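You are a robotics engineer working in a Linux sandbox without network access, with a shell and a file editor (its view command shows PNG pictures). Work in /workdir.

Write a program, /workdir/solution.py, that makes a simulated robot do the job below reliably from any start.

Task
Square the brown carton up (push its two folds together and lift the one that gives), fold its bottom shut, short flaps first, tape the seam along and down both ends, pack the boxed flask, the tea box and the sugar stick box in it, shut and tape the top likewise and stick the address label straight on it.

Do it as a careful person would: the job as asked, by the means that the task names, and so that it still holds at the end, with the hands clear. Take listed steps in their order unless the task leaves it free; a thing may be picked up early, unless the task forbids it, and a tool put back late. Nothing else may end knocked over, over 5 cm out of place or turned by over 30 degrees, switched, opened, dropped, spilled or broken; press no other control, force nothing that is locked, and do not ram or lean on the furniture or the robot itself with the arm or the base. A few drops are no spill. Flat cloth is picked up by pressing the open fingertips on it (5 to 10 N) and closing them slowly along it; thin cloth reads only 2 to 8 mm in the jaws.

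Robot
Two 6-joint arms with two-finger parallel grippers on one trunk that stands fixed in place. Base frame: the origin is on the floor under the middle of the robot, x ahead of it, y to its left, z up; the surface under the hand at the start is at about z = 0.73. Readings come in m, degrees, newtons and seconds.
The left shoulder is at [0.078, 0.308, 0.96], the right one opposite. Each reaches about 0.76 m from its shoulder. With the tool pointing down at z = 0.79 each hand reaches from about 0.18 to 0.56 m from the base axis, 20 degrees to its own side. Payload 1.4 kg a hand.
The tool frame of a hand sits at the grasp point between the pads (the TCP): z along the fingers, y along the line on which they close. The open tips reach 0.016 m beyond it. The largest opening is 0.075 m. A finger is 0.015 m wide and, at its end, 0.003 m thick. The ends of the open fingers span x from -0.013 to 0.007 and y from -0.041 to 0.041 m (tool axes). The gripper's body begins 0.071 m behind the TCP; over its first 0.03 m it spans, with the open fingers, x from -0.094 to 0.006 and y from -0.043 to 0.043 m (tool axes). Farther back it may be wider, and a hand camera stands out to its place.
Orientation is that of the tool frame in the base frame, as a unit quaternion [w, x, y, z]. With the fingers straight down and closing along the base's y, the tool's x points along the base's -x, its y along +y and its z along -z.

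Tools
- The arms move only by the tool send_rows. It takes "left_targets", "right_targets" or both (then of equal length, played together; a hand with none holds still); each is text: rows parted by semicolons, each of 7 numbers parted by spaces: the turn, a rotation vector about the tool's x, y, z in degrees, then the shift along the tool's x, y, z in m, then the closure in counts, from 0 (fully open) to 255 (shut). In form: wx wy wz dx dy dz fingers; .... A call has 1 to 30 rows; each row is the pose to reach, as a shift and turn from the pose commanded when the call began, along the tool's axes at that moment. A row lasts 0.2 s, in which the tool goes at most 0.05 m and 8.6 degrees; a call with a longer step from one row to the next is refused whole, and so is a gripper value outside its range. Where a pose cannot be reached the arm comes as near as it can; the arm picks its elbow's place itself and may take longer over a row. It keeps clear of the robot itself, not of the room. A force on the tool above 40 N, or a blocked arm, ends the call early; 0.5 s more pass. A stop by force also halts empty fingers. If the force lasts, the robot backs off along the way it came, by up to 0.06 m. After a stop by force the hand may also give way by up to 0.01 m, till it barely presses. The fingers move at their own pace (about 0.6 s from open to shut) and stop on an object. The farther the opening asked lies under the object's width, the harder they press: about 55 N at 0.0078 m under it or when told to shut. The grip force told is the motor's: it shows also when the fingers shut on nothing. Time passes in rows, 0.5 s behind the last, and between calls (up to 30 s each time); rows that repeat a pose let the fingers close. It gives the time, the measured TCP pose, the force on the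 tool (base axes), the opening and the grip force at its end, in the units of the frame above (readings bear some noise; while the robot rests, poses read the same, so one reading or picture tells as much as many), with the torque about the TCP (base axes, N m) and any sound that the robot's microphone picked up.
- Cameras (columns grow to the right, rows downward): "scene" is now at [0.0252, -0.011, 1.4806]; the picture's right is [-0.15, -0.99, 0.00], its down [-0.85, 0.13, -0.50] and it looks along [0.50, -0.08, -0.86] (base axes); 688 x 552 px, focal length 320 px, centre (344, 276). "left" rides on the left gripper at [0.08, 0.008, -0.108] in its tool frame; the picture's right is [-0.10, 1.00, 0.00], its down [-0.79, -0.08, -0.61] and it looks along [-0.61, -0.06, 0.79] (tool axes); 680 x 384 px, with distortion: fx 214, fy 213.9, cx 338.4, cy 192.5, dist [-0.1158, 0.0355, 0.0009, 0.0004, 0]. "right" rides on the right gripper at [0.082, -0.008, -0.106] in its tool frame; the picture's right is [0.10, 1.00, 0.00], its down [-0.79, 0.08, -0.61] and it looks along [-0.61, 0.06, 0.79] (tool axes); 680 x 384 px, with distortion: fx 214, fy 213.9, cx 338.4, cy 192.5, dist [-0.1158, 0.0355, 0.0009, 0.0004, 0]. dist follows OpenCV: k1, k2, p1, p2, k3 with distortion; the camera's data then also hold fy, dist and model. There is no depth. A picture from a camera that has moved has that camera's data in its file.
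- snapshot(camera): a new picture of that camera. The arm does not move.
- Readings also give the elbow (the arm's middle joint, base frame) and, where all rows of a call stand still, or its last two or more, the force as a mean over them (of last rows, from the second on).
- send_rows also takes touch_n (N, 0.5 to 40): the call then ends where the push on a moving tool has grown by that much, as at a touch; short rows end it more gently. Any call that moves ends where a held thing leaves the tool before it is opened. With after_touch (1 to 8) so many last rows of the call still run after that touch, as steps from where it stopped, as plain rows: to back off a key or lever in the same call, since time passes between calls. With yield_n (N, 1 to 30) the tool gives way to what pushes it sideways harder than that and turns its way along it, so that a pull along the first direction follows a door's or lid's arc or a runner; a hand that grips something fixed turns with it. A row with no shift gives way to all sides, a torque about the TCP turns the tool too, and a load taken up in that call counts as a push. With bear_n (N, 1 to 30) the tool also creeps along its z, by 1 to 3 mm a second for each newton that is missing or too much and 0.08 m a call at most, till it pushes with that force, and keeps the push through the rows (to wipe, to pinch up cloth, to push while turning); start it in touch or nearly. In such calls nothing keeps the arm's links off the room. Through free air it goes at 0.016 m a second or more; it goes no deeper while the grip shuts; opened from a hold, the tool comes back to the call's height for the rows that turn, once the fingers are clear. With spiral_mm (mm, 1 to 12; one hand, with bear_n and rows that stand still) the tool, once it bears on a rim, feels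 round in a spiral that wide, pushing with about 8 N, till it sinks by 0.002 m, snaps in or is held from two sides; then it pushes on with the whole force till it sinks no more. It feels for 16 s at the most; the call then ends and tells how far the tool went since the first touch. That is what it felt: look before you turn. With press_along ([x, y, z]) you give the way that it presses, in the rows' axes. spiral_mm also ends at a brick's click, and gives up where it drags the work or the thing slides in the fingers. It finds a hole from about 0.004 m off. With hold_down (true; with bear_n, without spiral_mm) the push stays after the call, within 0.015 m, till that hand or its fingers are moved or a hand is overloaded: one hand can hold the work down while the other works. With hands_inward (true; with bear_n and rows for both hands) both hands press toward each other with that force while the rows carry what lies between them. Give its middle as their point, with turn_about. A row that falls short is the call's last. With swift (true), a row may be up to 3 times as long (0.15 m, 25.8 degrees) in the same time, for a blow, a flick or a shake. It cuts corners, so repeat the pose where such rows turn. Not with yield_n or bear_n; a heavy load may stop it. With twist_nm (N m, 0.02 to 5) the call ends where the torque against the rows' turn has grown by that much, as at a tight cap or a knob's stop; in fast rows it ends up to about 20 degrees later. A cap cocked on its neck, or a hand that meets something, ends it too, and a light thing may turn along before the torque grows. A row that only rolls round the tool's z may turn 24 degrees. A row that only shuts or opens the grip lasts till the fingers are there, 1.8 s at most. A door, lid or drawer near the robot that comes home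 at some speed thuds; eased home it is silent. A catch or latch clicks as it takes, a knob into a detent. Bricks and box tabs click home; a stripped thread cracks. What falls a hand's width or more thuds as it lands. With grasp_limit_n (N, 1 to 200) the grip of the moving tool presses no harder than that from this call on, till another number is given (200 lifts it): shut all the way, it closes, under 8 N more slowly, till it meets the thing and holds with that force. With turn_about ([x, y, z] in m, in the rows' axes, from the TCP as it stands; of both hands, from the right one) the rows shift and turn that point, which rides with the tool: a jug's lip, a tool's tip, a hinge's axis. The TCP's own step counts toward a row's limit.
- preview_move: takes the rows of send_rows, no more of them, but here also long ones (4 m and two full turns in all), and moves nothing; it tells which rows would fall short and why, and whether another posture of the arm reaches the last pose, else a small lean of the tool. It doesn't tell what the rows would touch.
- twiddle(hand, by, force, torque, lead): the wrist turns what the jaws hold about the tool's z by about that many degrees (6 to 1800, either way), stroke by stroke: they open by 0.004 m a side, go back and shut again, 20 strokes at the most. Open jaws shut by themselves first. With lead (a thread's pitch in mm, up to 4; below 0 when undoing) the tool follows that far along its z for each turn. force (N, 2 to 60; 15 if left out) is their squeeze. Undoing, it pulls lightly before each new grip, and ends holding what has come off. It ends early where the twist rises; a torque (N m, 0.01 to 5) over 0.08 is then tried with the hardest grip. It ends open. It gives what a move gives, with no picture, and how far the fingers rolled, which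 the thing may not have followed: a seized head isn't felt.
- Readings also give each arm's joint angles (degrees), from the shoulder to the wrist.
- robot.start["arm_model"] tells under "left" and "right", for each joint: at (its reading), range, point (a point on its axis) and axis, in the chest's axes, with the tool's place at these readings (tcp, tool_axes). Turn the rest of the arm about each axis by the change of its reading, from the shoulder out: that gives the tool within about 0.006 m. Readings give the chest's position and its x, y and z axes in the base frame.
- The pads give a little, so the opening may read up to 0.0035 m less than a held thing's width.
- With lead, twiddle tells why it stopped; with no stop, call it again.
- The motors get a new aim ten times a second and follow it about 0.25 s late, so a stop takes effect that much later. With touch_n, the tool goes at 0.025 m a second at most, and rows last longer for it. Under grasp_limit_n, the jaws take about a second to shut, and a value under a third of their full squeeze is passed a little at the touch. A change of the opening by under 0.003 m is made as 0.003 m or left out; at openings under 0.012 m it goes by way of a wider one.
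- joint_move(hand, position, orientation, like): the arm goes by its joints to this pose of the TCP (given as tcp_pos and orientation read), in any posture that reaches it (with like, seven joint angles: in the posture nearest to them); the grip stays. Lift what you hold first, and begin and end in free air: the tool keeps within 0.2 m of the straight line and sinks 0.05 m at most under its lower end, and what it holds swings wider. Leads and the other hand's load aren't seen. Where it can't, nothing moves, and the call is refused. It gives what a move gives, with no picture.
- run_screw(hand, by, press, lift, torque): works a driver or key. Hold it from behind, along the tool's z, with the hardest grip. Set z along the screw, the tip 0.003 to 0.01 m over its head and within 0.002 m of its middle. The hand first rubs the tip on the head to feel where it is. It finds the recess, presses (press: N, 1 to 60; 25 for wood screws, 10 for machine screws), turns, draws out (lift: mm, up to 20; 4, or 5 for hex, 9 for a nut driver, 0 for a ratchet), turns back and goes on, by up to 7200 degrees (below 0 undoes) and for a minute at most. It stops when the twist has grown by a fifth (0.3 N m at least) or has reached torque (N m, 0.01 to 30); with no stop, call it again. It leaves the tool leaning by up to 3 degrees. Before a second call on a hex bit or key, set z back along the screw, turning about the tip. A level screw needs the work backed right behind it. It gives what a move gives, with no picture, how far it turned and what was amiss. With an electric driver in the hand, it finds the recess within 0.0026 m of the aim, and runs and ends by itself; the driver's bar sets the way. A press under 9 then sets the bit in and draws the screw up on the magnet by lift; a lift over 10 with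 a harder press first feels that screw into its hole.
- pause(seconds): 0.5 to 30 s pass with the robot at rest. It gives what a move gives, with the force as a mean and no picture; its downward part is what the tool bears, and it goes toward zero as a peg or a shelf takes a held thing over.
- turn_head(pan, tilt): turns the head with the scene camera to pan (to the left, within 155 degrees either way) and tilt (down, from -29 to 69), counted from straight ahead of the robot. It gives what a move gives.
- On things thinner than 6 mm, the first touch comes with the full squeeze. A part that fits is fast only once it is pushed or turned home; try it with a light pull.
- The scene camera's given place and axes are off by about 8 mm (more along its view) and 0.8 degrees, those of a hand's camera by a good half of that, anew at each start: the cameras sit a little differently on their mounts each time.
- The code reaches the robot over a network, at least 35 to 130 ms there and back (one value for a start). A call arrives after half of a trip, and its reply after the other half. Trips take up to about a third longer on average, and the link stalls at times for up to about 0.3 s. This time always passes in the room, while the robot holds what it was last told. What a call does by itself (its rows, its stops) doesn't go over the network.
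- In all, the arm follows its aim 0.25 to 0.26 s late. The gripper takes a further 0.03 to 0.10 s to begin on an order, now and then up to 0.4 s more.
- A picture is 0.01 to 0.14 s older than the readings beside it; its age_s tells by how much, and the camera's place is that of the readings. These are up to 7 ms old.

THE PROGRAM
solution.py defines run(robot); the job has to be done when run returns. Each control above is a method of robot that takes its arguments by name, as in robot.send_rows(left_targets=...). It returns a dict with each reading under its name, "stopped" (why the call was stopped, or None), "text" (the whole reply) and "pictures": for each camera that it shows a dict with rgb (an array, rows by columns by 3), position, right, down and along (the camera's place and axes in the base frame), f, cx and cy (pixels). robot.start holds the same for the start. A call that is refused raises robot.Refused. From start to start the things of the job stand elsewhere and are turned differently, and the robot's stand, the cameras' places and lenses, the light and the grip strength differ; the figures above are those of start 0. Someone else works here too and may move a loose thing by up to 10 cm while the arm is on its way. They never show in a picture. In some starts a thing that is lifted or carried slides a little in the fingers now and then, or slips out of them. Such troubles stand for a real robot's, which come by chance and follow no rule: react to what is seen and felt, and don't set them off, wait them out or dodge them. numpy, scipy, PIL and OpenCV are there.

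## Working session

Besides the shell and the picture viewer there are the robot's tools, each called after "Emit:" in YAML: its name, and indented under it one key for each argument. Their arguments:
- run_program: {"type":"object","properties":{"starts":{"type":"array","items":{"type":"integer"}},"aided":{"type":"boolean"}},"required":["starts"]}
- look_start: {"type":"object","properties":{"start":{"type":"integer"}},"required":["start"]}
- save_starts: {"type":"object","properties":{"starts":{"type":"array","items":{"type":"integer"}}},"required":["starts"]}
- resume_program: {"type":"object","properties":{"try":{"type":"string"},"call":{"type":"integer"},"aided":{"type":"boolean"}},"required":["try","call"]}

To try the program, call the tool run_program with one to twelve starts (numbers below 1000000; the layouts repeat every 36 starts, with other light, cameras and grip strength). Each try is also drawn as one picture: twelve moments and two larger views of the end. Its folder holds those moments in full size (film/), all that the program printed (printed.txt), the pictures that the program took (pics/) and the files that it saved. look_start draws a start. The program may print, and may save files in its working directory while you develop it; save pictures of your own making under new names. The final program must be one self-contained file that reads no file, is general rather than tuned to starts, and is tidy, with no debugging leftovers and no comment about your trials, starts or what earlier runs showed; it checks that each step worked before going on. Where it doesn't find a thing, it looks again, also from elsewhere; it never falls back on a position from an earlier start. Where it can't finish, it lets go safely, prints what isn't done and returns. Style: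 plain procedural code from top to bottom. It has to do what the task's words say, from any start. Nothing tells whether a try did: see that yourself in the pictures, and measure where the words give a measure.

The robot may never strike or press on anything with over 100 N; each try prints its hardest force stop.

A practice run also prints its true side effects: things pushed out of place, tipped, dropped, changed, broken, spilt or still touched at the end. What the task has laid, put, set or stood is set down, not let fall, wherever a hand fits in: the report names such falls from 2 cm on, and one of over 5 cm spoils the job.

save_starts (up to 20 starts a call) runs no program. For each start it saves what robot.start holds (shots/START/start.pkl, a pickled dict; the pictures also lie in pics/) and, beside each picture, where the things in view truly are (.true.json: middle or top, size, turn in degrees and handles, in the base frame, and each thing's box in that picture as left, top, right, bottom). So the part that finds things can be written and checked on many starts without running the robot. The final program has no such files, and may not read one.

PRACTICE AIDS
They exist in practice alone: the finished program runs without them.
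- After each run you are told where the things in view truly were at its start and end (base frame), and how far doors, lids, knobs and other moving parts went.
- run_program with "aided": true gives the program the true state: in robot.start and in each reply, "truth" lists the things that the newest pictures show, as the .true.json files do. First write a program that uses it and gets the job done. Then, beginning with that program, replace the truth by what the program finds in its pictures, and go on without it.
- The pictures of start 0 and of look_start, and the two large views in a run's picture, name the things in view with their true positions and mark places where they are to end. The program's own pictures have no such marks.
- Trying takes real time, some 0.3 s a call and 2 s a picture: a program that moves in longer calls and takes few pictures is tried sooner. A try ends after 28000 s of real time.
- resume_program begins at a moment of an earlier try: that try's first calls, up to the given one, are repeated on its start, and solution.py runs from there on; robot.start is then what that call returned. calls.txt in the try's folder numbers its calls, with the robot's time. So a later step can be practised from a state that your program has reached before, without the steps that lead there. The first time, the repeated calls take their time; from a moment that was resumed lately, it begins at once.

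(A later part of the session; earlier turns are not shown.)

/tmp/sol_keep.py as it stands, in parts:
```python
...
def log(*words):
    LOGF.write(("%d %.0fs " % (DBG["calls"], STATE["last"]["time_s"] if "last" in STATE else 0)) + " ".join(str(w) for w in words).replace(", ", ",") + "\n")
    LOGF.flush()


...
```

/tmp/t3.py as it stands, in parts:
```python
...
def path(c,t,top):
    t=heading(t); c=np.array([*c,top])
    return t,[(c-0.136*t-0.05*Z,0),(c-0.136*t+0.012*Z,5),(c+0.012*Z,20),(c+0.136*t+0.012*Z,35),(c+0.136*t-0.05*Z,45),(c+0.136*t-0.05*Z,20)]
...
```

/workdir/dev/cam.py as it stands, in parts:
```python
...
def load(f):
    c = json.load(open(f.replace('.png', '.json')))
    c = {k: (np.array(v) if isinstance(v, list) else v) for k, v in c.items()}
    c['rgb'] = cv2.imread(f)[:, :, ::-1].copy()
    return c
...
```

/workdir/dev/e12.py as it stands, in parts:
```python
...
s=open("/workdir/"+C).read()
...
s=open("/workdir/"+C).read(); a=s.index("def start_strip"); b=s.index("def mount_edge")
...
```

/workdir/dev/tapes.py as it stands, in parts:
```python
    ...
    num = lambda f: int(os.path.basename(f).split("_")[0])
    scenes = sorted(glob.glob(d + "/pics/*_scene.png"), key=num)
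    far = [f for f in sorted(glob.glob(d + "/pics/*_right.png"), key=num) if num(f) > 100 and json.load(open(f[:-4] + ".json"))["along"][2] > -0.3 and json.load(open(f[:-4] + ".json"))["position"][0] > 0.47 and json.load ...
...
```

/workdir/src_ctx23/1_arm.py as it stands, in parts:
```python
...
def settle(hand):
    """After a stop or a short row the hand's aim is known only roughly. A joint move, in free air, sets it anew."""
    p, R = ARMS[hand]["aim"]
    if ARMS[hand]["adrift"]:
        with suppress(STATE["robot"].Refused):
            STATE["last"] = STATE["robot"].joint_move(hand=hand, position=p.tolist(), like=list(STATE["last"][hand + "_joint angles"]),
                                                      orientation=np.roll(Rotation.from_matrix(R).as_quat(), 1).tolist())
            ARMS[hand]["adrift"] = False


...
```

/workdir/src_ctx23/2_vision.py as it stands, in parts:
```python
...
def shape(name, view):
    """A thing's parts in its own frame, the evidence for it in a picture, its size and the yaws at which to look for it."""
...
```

View /workdir/v/ends.png

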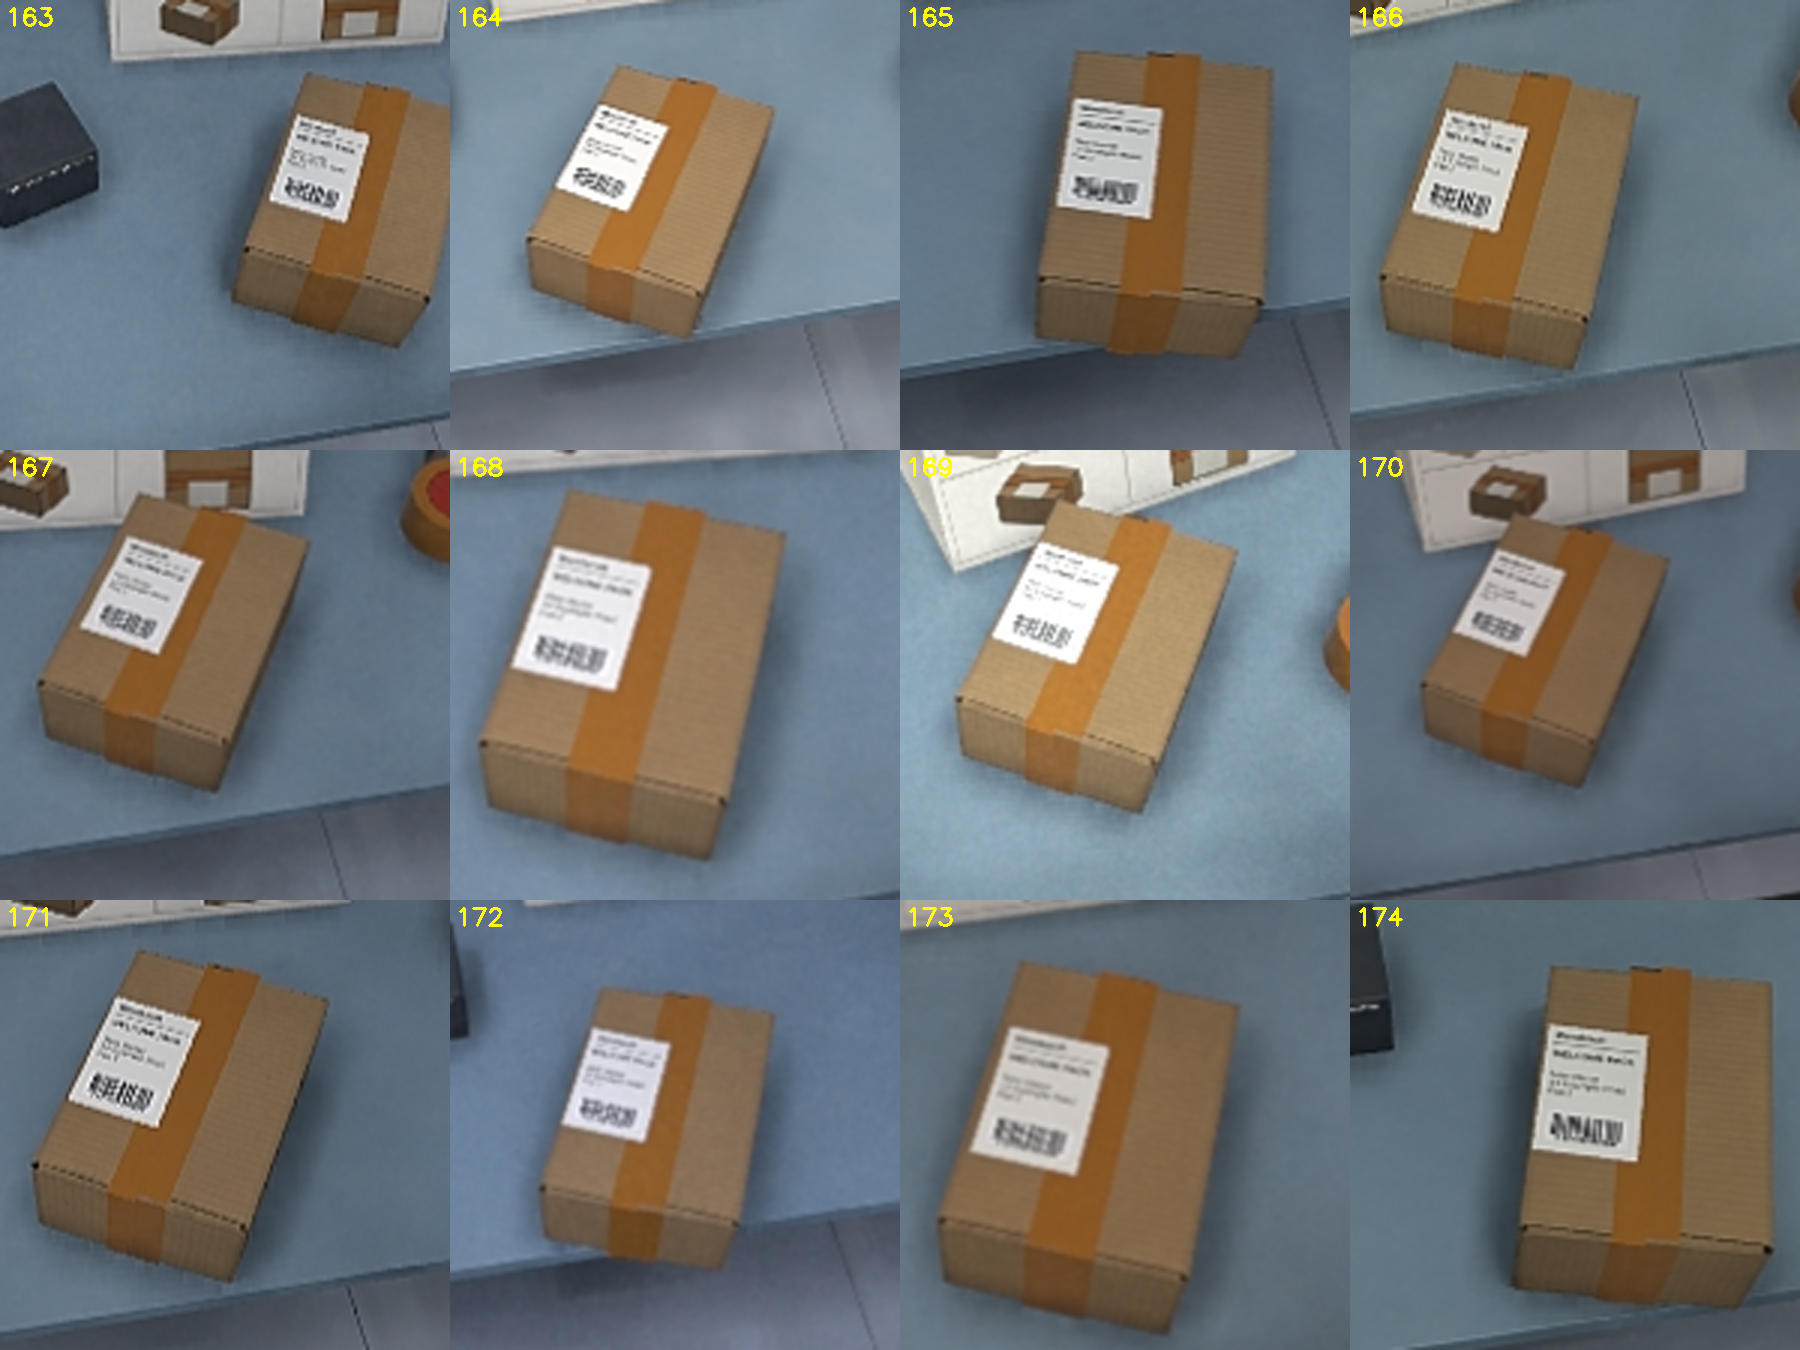

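View /workdir/v/tapes.png

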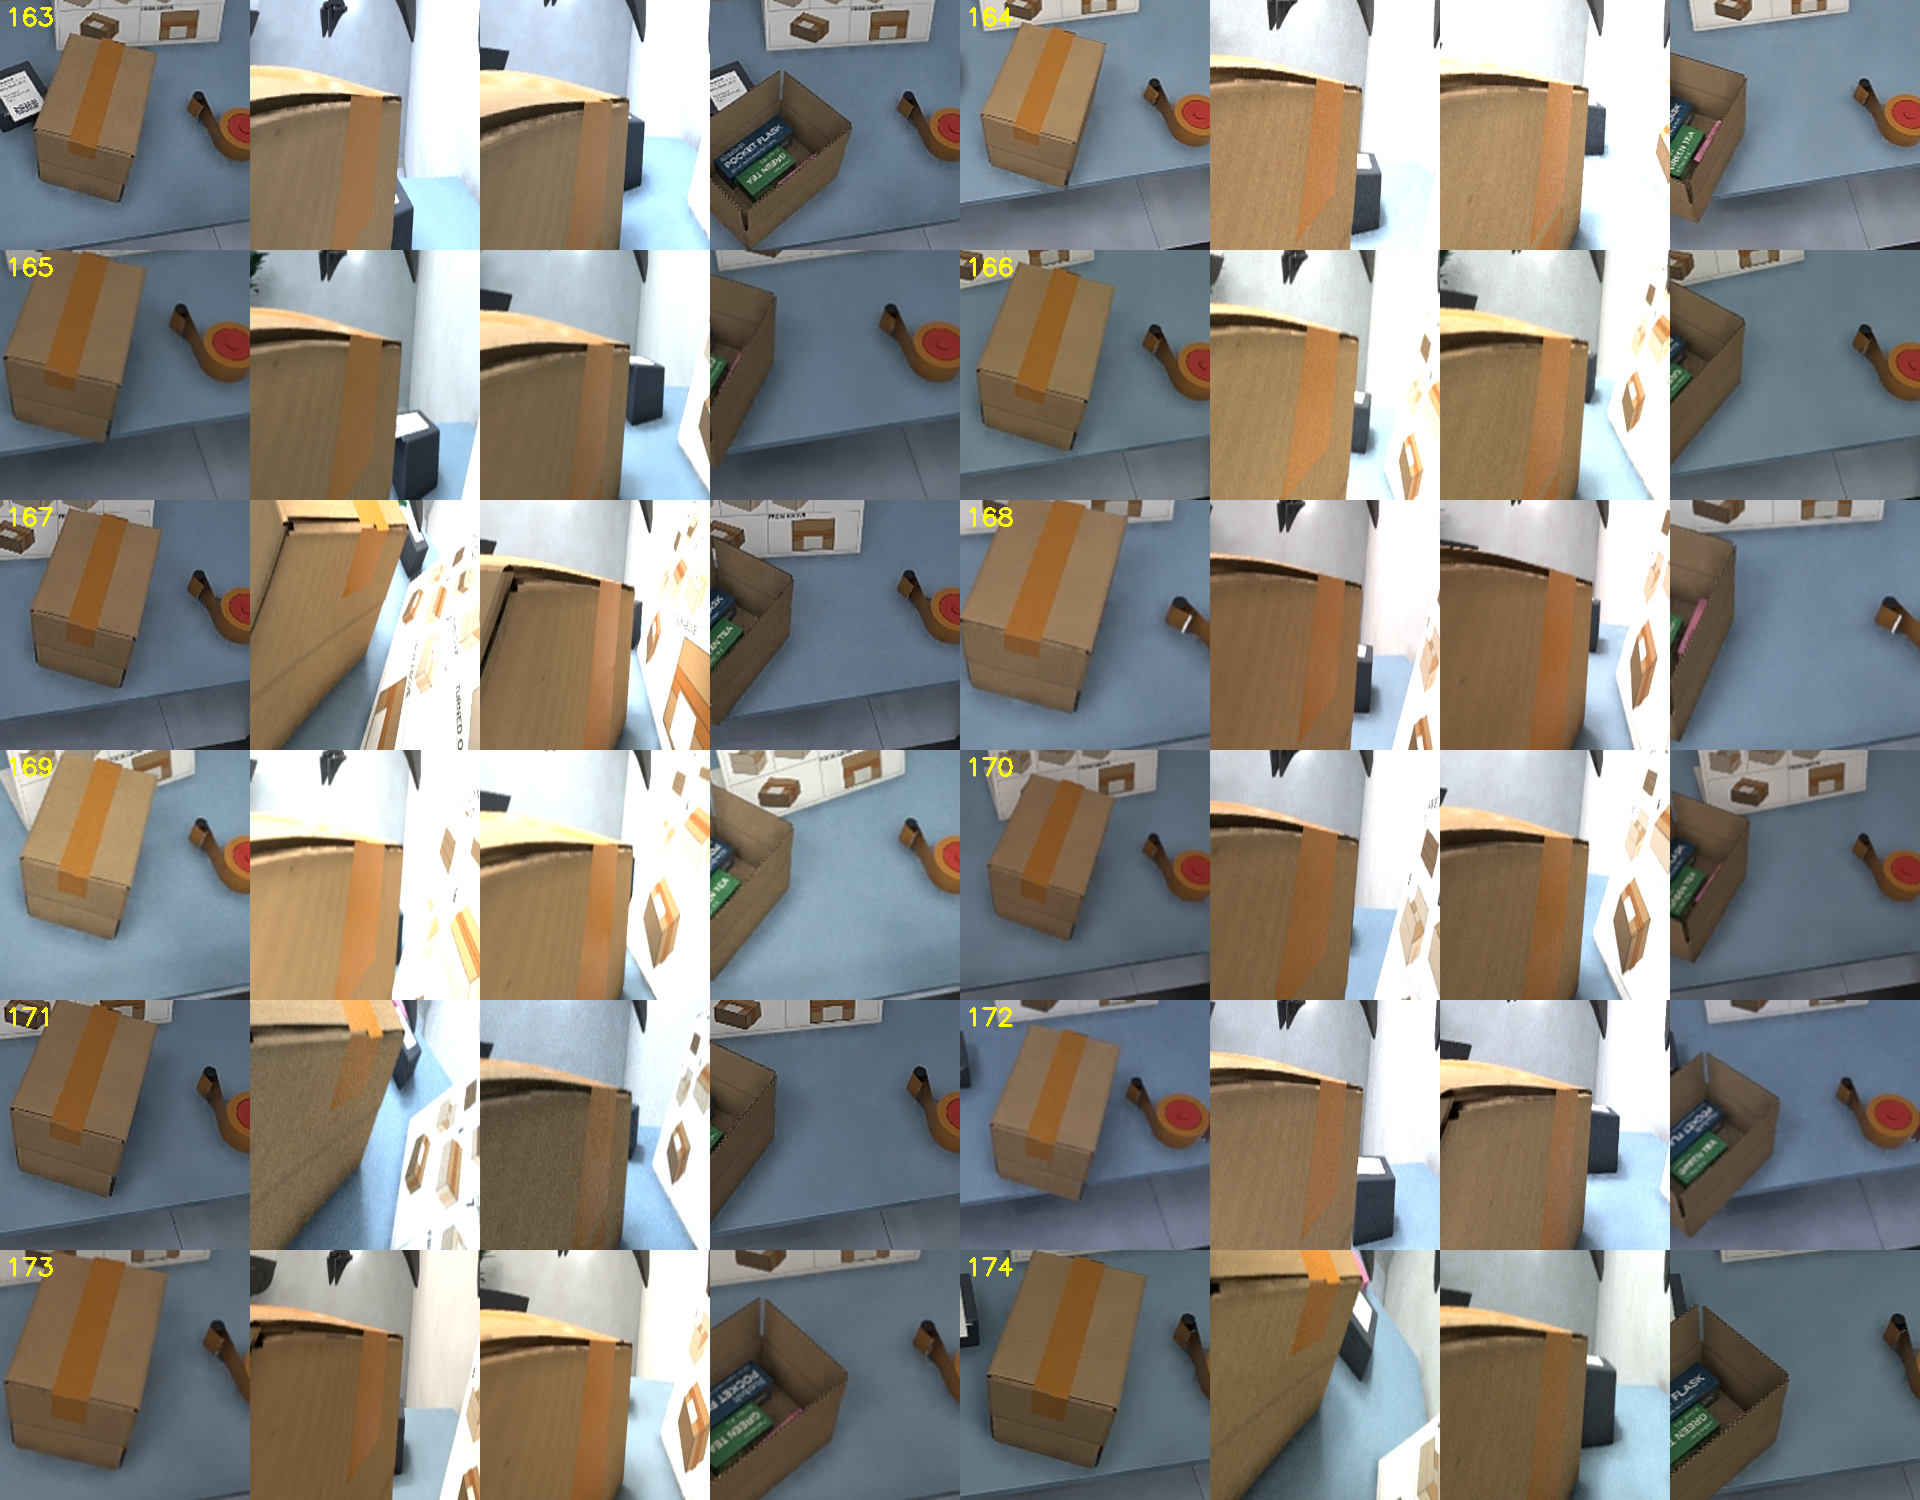

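```bash
cd /workdir && cat > dev/guns.py <<'E'
#!/usr/bin/env python3
"""guns.py RUN -> v/guns.png: first and last film frame of each try, side by side"""
import sys, glob, cv2, numpy as np
rows=[]
for d in sorted(glob.glob(f"/workdir/runs/{sys.argv[1]}_start*"), key=lambda s:int(s.split("start")[1])):
    fs=sorted(glob.glob(d+"/film/*.png")); t=[]
    for f in (fs[0],fs[-1]):
        im=cv2.imread(f); t.append(cv2.resize(im,(330,int(330*im.shape[0]/im.shape[1])),interpolation=cv2.INTER_AREA))
    c=np.hstack(t); cv2.putText(c,d.split("start")[1],(5,25),0,0.8,(0,255,255),2); rows.append(c)
while len(rows)%3: rows.append(np.zeros_like(rows[0]))
cv2.imwrite("/workdir/v/guns.png",np.vstack([np.hstack(rows[i:i+3]) for i in range(0,len(rows),3)]))
E
python3 dev/guns.py 136; grep -n "Starting the strip" -B22 -A12 src/5_close.py
```

```text
292-        if wall > 0.01 - WALL:
293-            push -= 120 * (wall + WALL)
294-            break
295-    heard.append(roll(box, (wall, -0.025, 2, max(push, 3), -1.5), speed=0.04))
296-    if not any(heard):
297-        roll(box, (-WALL, -0.04, 0), (-0.17, -0.04, 0))
298-        raise Trouble("the tape doesn't take hold")
299-    return roller_on(box)[0], np.clip(push, 3, 5)
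300-
301-
302-def start_strip(box):
303-    """Takes the gun and sets it on the first end wall, while the left hand keeps the flaps shut."""
304-    for _ in range(4):
305-        try:
306-            pick_up("right", FOR_TAPING, THINGS["gun"][1])
307-            travel("right", rolling(box, -0.17, -0.04, 0))
308-            note_slip()
309-            move("right", rolling(box, -0.155, -0.06, 0, grasp=ARMS["right"]["grasp"]), speed=0.06)
310-            trim("right")
311-            STATE["aside"] = 0.0
312-            return meet_wall(box)
313-        except Trouble as trouble:
314:            print("Starting the strip: %s." % trouble)
315-            move("left", astride(box, 0.004, HOLD))
316-            let_go("right")
317-            rest("right")
318-            ready_gun()
319-    raise Trouble("the strip can't be started")
320-
321-
322-def mount_edge(box, wall, push):
323-    """Pushes the roller up the first wall till it slips over the edge, and sets it on the flaps."""
324-    for up in np.arange(-0.005, 0.04, 0.005):
325-        roll(box, (wall, up, 5, push, -1.5), speed=0.04)
326-        if roller_on(box)[0] > wall + 0.014:
```

View /workdir/v/guns.png

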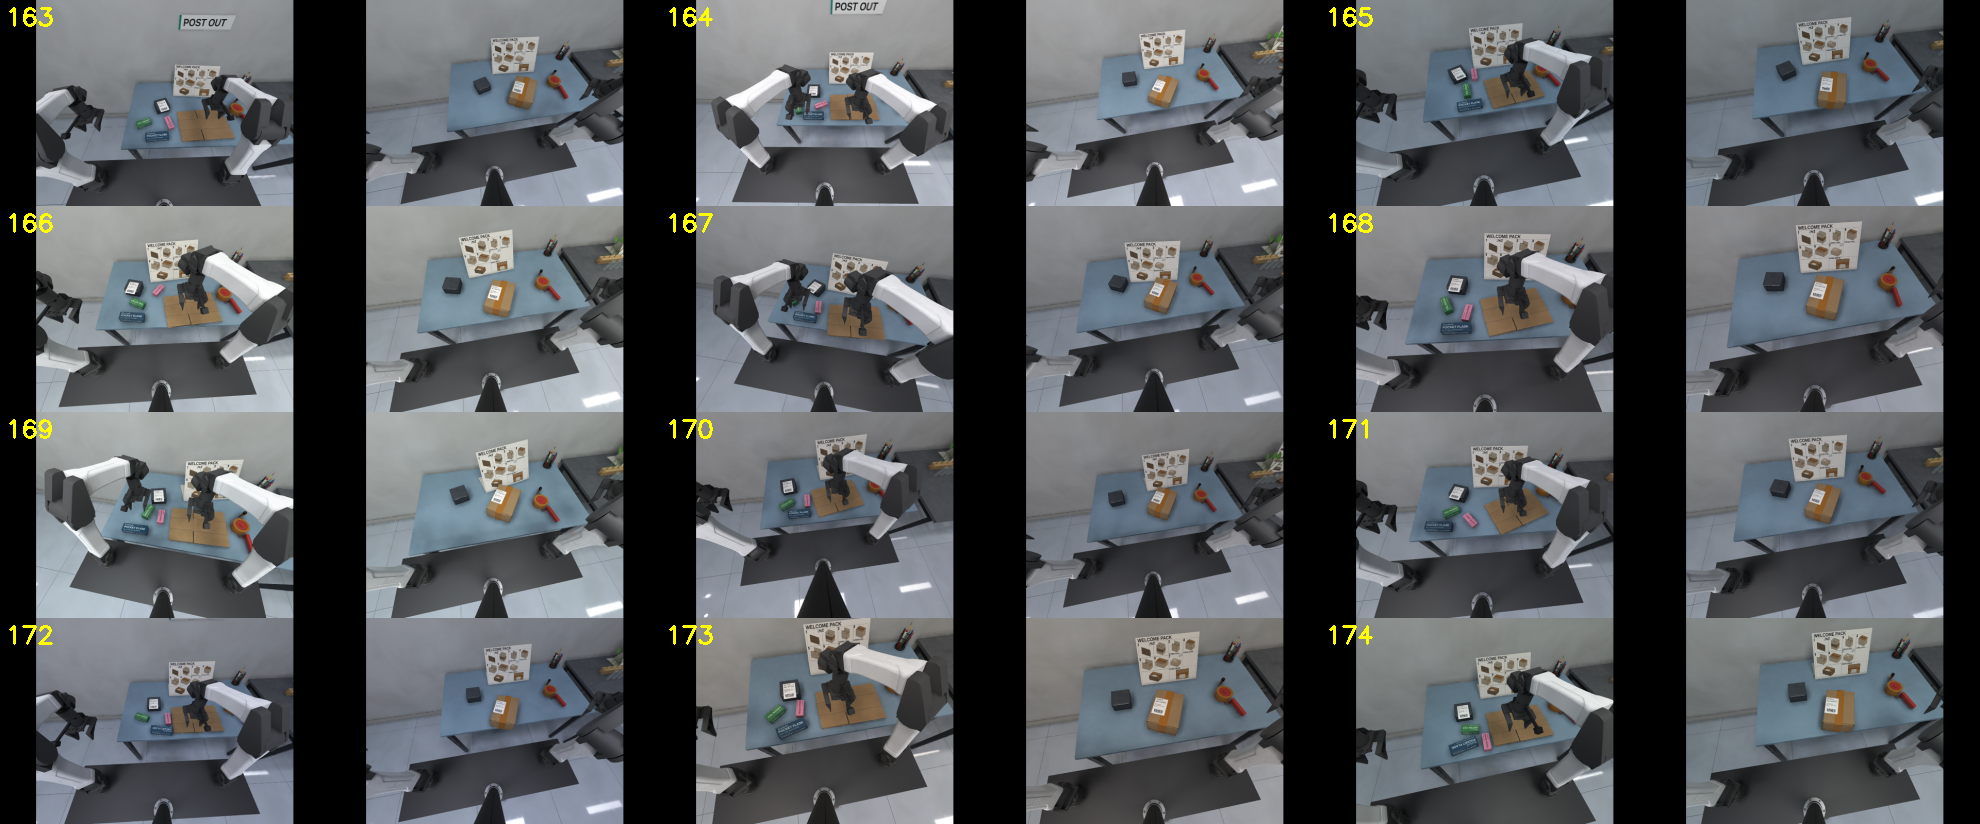

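```bash
cd /workdir && cat > dev/gunback.py <<'E'
#!/usr/bin/env python3
"""gunback.py RUN: how far the gun's red parts (hub, handle) lie from where they lay; -> v/gunback.png"""
import sys, glob, json, cv2, os, numpy as np
def top(f):
    j=json.load(open(f[:-4]+".json")); im=cv2.imread(f)
    xs,ys=np.meshgrid(np.arange(0.8,0.2,-0.002),np.arange(-0.35,-0.85,-0.002),indexing="ij")
    p=np.dstack([xs,ys,np.full_like(xs,0.775)])-j["position"]; d=p@j["along"]
    return cv2.remap(im,(j["cx"]+j["f"]*(p@j["right"])/d).astype("f4"),(j["cy"]+j["f"]*(p@j["down"])/d).astype("f4"),cv2.INTER_CUBIC)
def red(im):
    l=np.log(im.astype(float)+1); m=((l[...,2]-l[...,1]>0.75)&(im[...,2]>50)).astype(np.uint8)
    pts=np.argwhere(cv2.morphologyEx(m,cv2.MORPH_OPEN,np.ones((4,4))))*2.0
    v=np.linalg.svd(pts-pts.mean(0),full_matrices=False)[2][0]
    return pts.mean(0),np.degrees(np.arctan2(v[1],v[0]))
rows=[]
for d in sorted(glob.glob(f"/workdir/runs/{sys.argv[1]}_start*"), key=lambda s:int(s.split("start")[1])):
    fs=sorted(glob.glob(d+"/pics/*_scene.png"),key=lambda f:int(os.path.basename(f).split("_")[0]))
    fs=[f for f in fs if int(os.path.basename(f).split("_")[0])>0]
    a,b=top(fs[1]),top(fs[-1]); (pa,ya),(pb,yb)=red(a),red(b)
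    print(d[-3:],"gun off by %.0f mm, %.0f deg"%(np.linalg.norm(pa-pb),(yb-ya+90)%180-90))
    c=np.hstack([a,b]); cv2.putText(c,d.split("start")[1],(5,25),0,0.8,(0,255,255),2); rows.append(c)
while len(rows)%4: rows.append(np.zeros_like(rows[0]))
cv2.imwrite("/workdir/v/gunback.png",np.vstack([np.hstack(rows[i:i+4]) for i in range(0,len(rows),4)]))
E
python3 dev/gunback.py 136; for s in 168 169 171 173 174; do echo == $s; grep -n -i "left the tool\|thud" runs/136_start$s/calls.txt | cut -c1-220; done; head -5 runs/136_start168/calls.txt | cut -c1-200
```

```text
163 gun off by 8 mm, -1 deg
164 gun off by 2 mm, 0 deg
165 gun off by 3 mm, 1 deg
166 gun off by 2 mm, 1 deg
167 gun off by 3 mm, -1 deg
168 gun off by 4 mm, -0 deg
169 gun off by 5 mm, 3 deg
170 gun off by 4 mm, -1 deg
171 gun off by 6 mm, -8 deg
172 gun off by 4 mm, -0 deg
173 gun off by 3 mm, 1 deg
174 gun off by 6 mm, 1 deg
== 168
== 169
== 171
== 173
== 174
1 2.0 s send_rows
2 5.3 s send_rows
3 6.5 s turn_head
4 6.5 s snapshot
5 6.7 s snapshot
```

View /workdir/v/gunback.png

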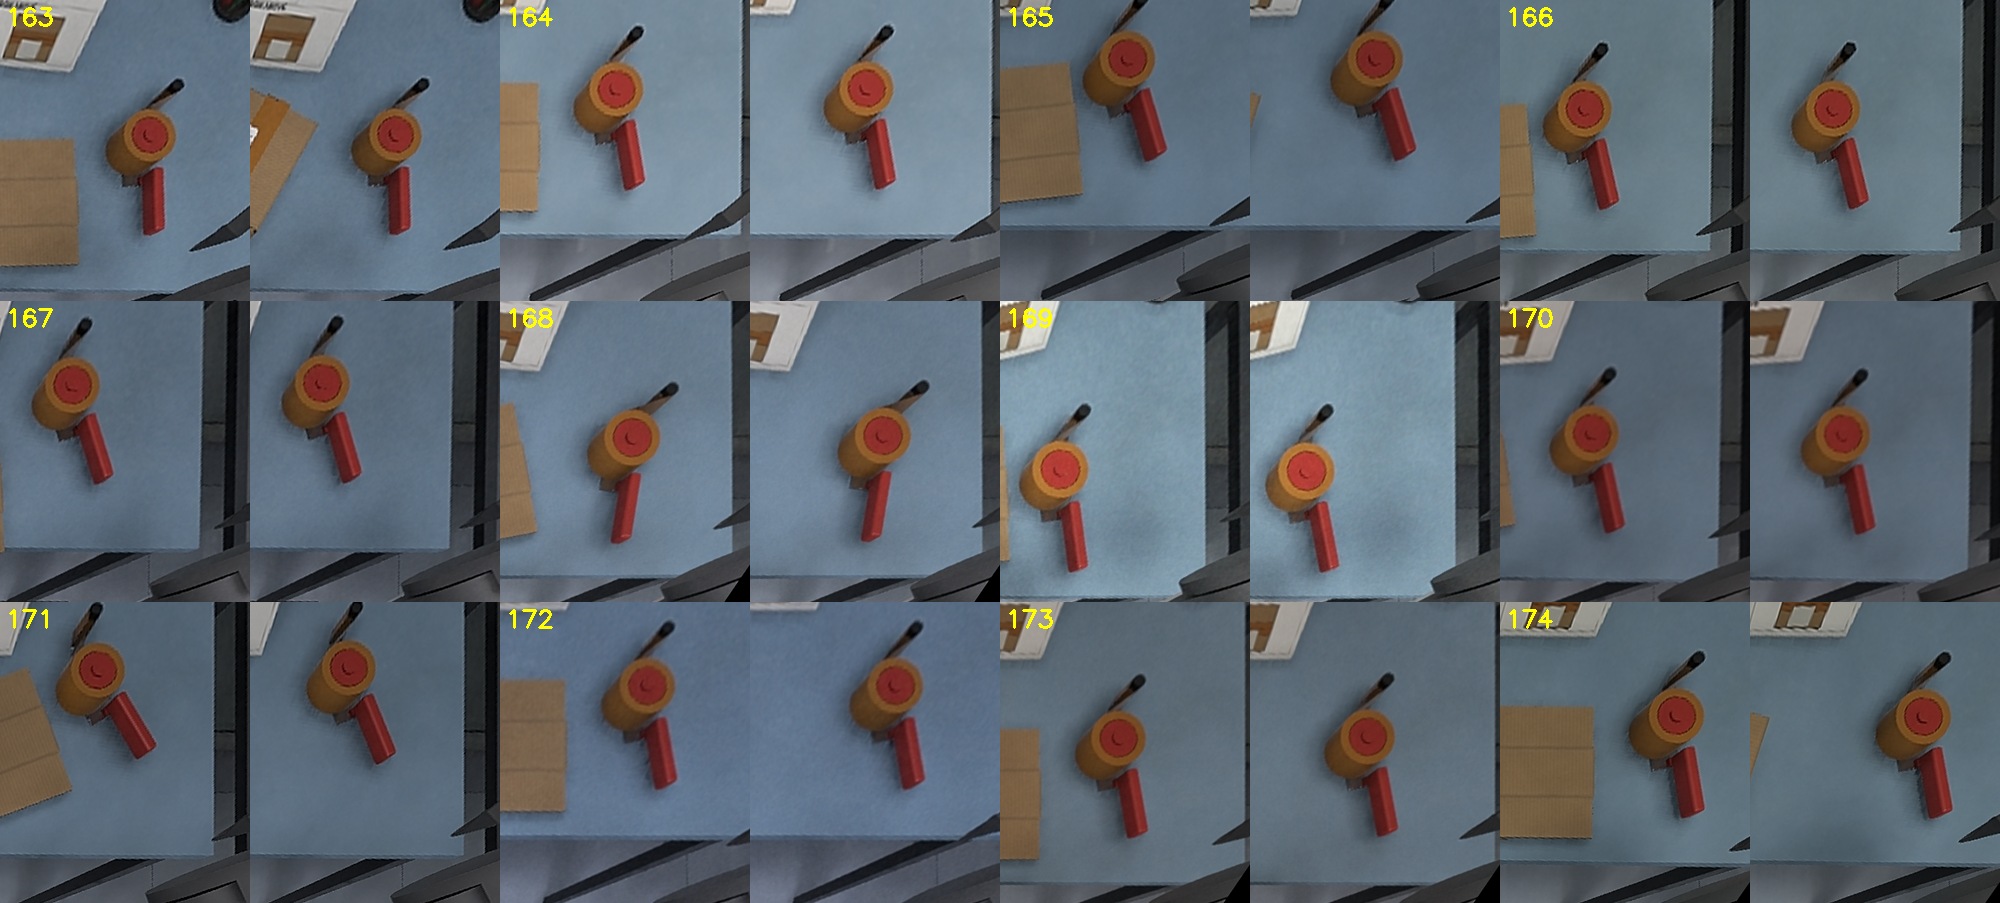

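```bash
cd /workdir && cmp solution.py solution_run136.py.bak && echo same
```

```text
same
```

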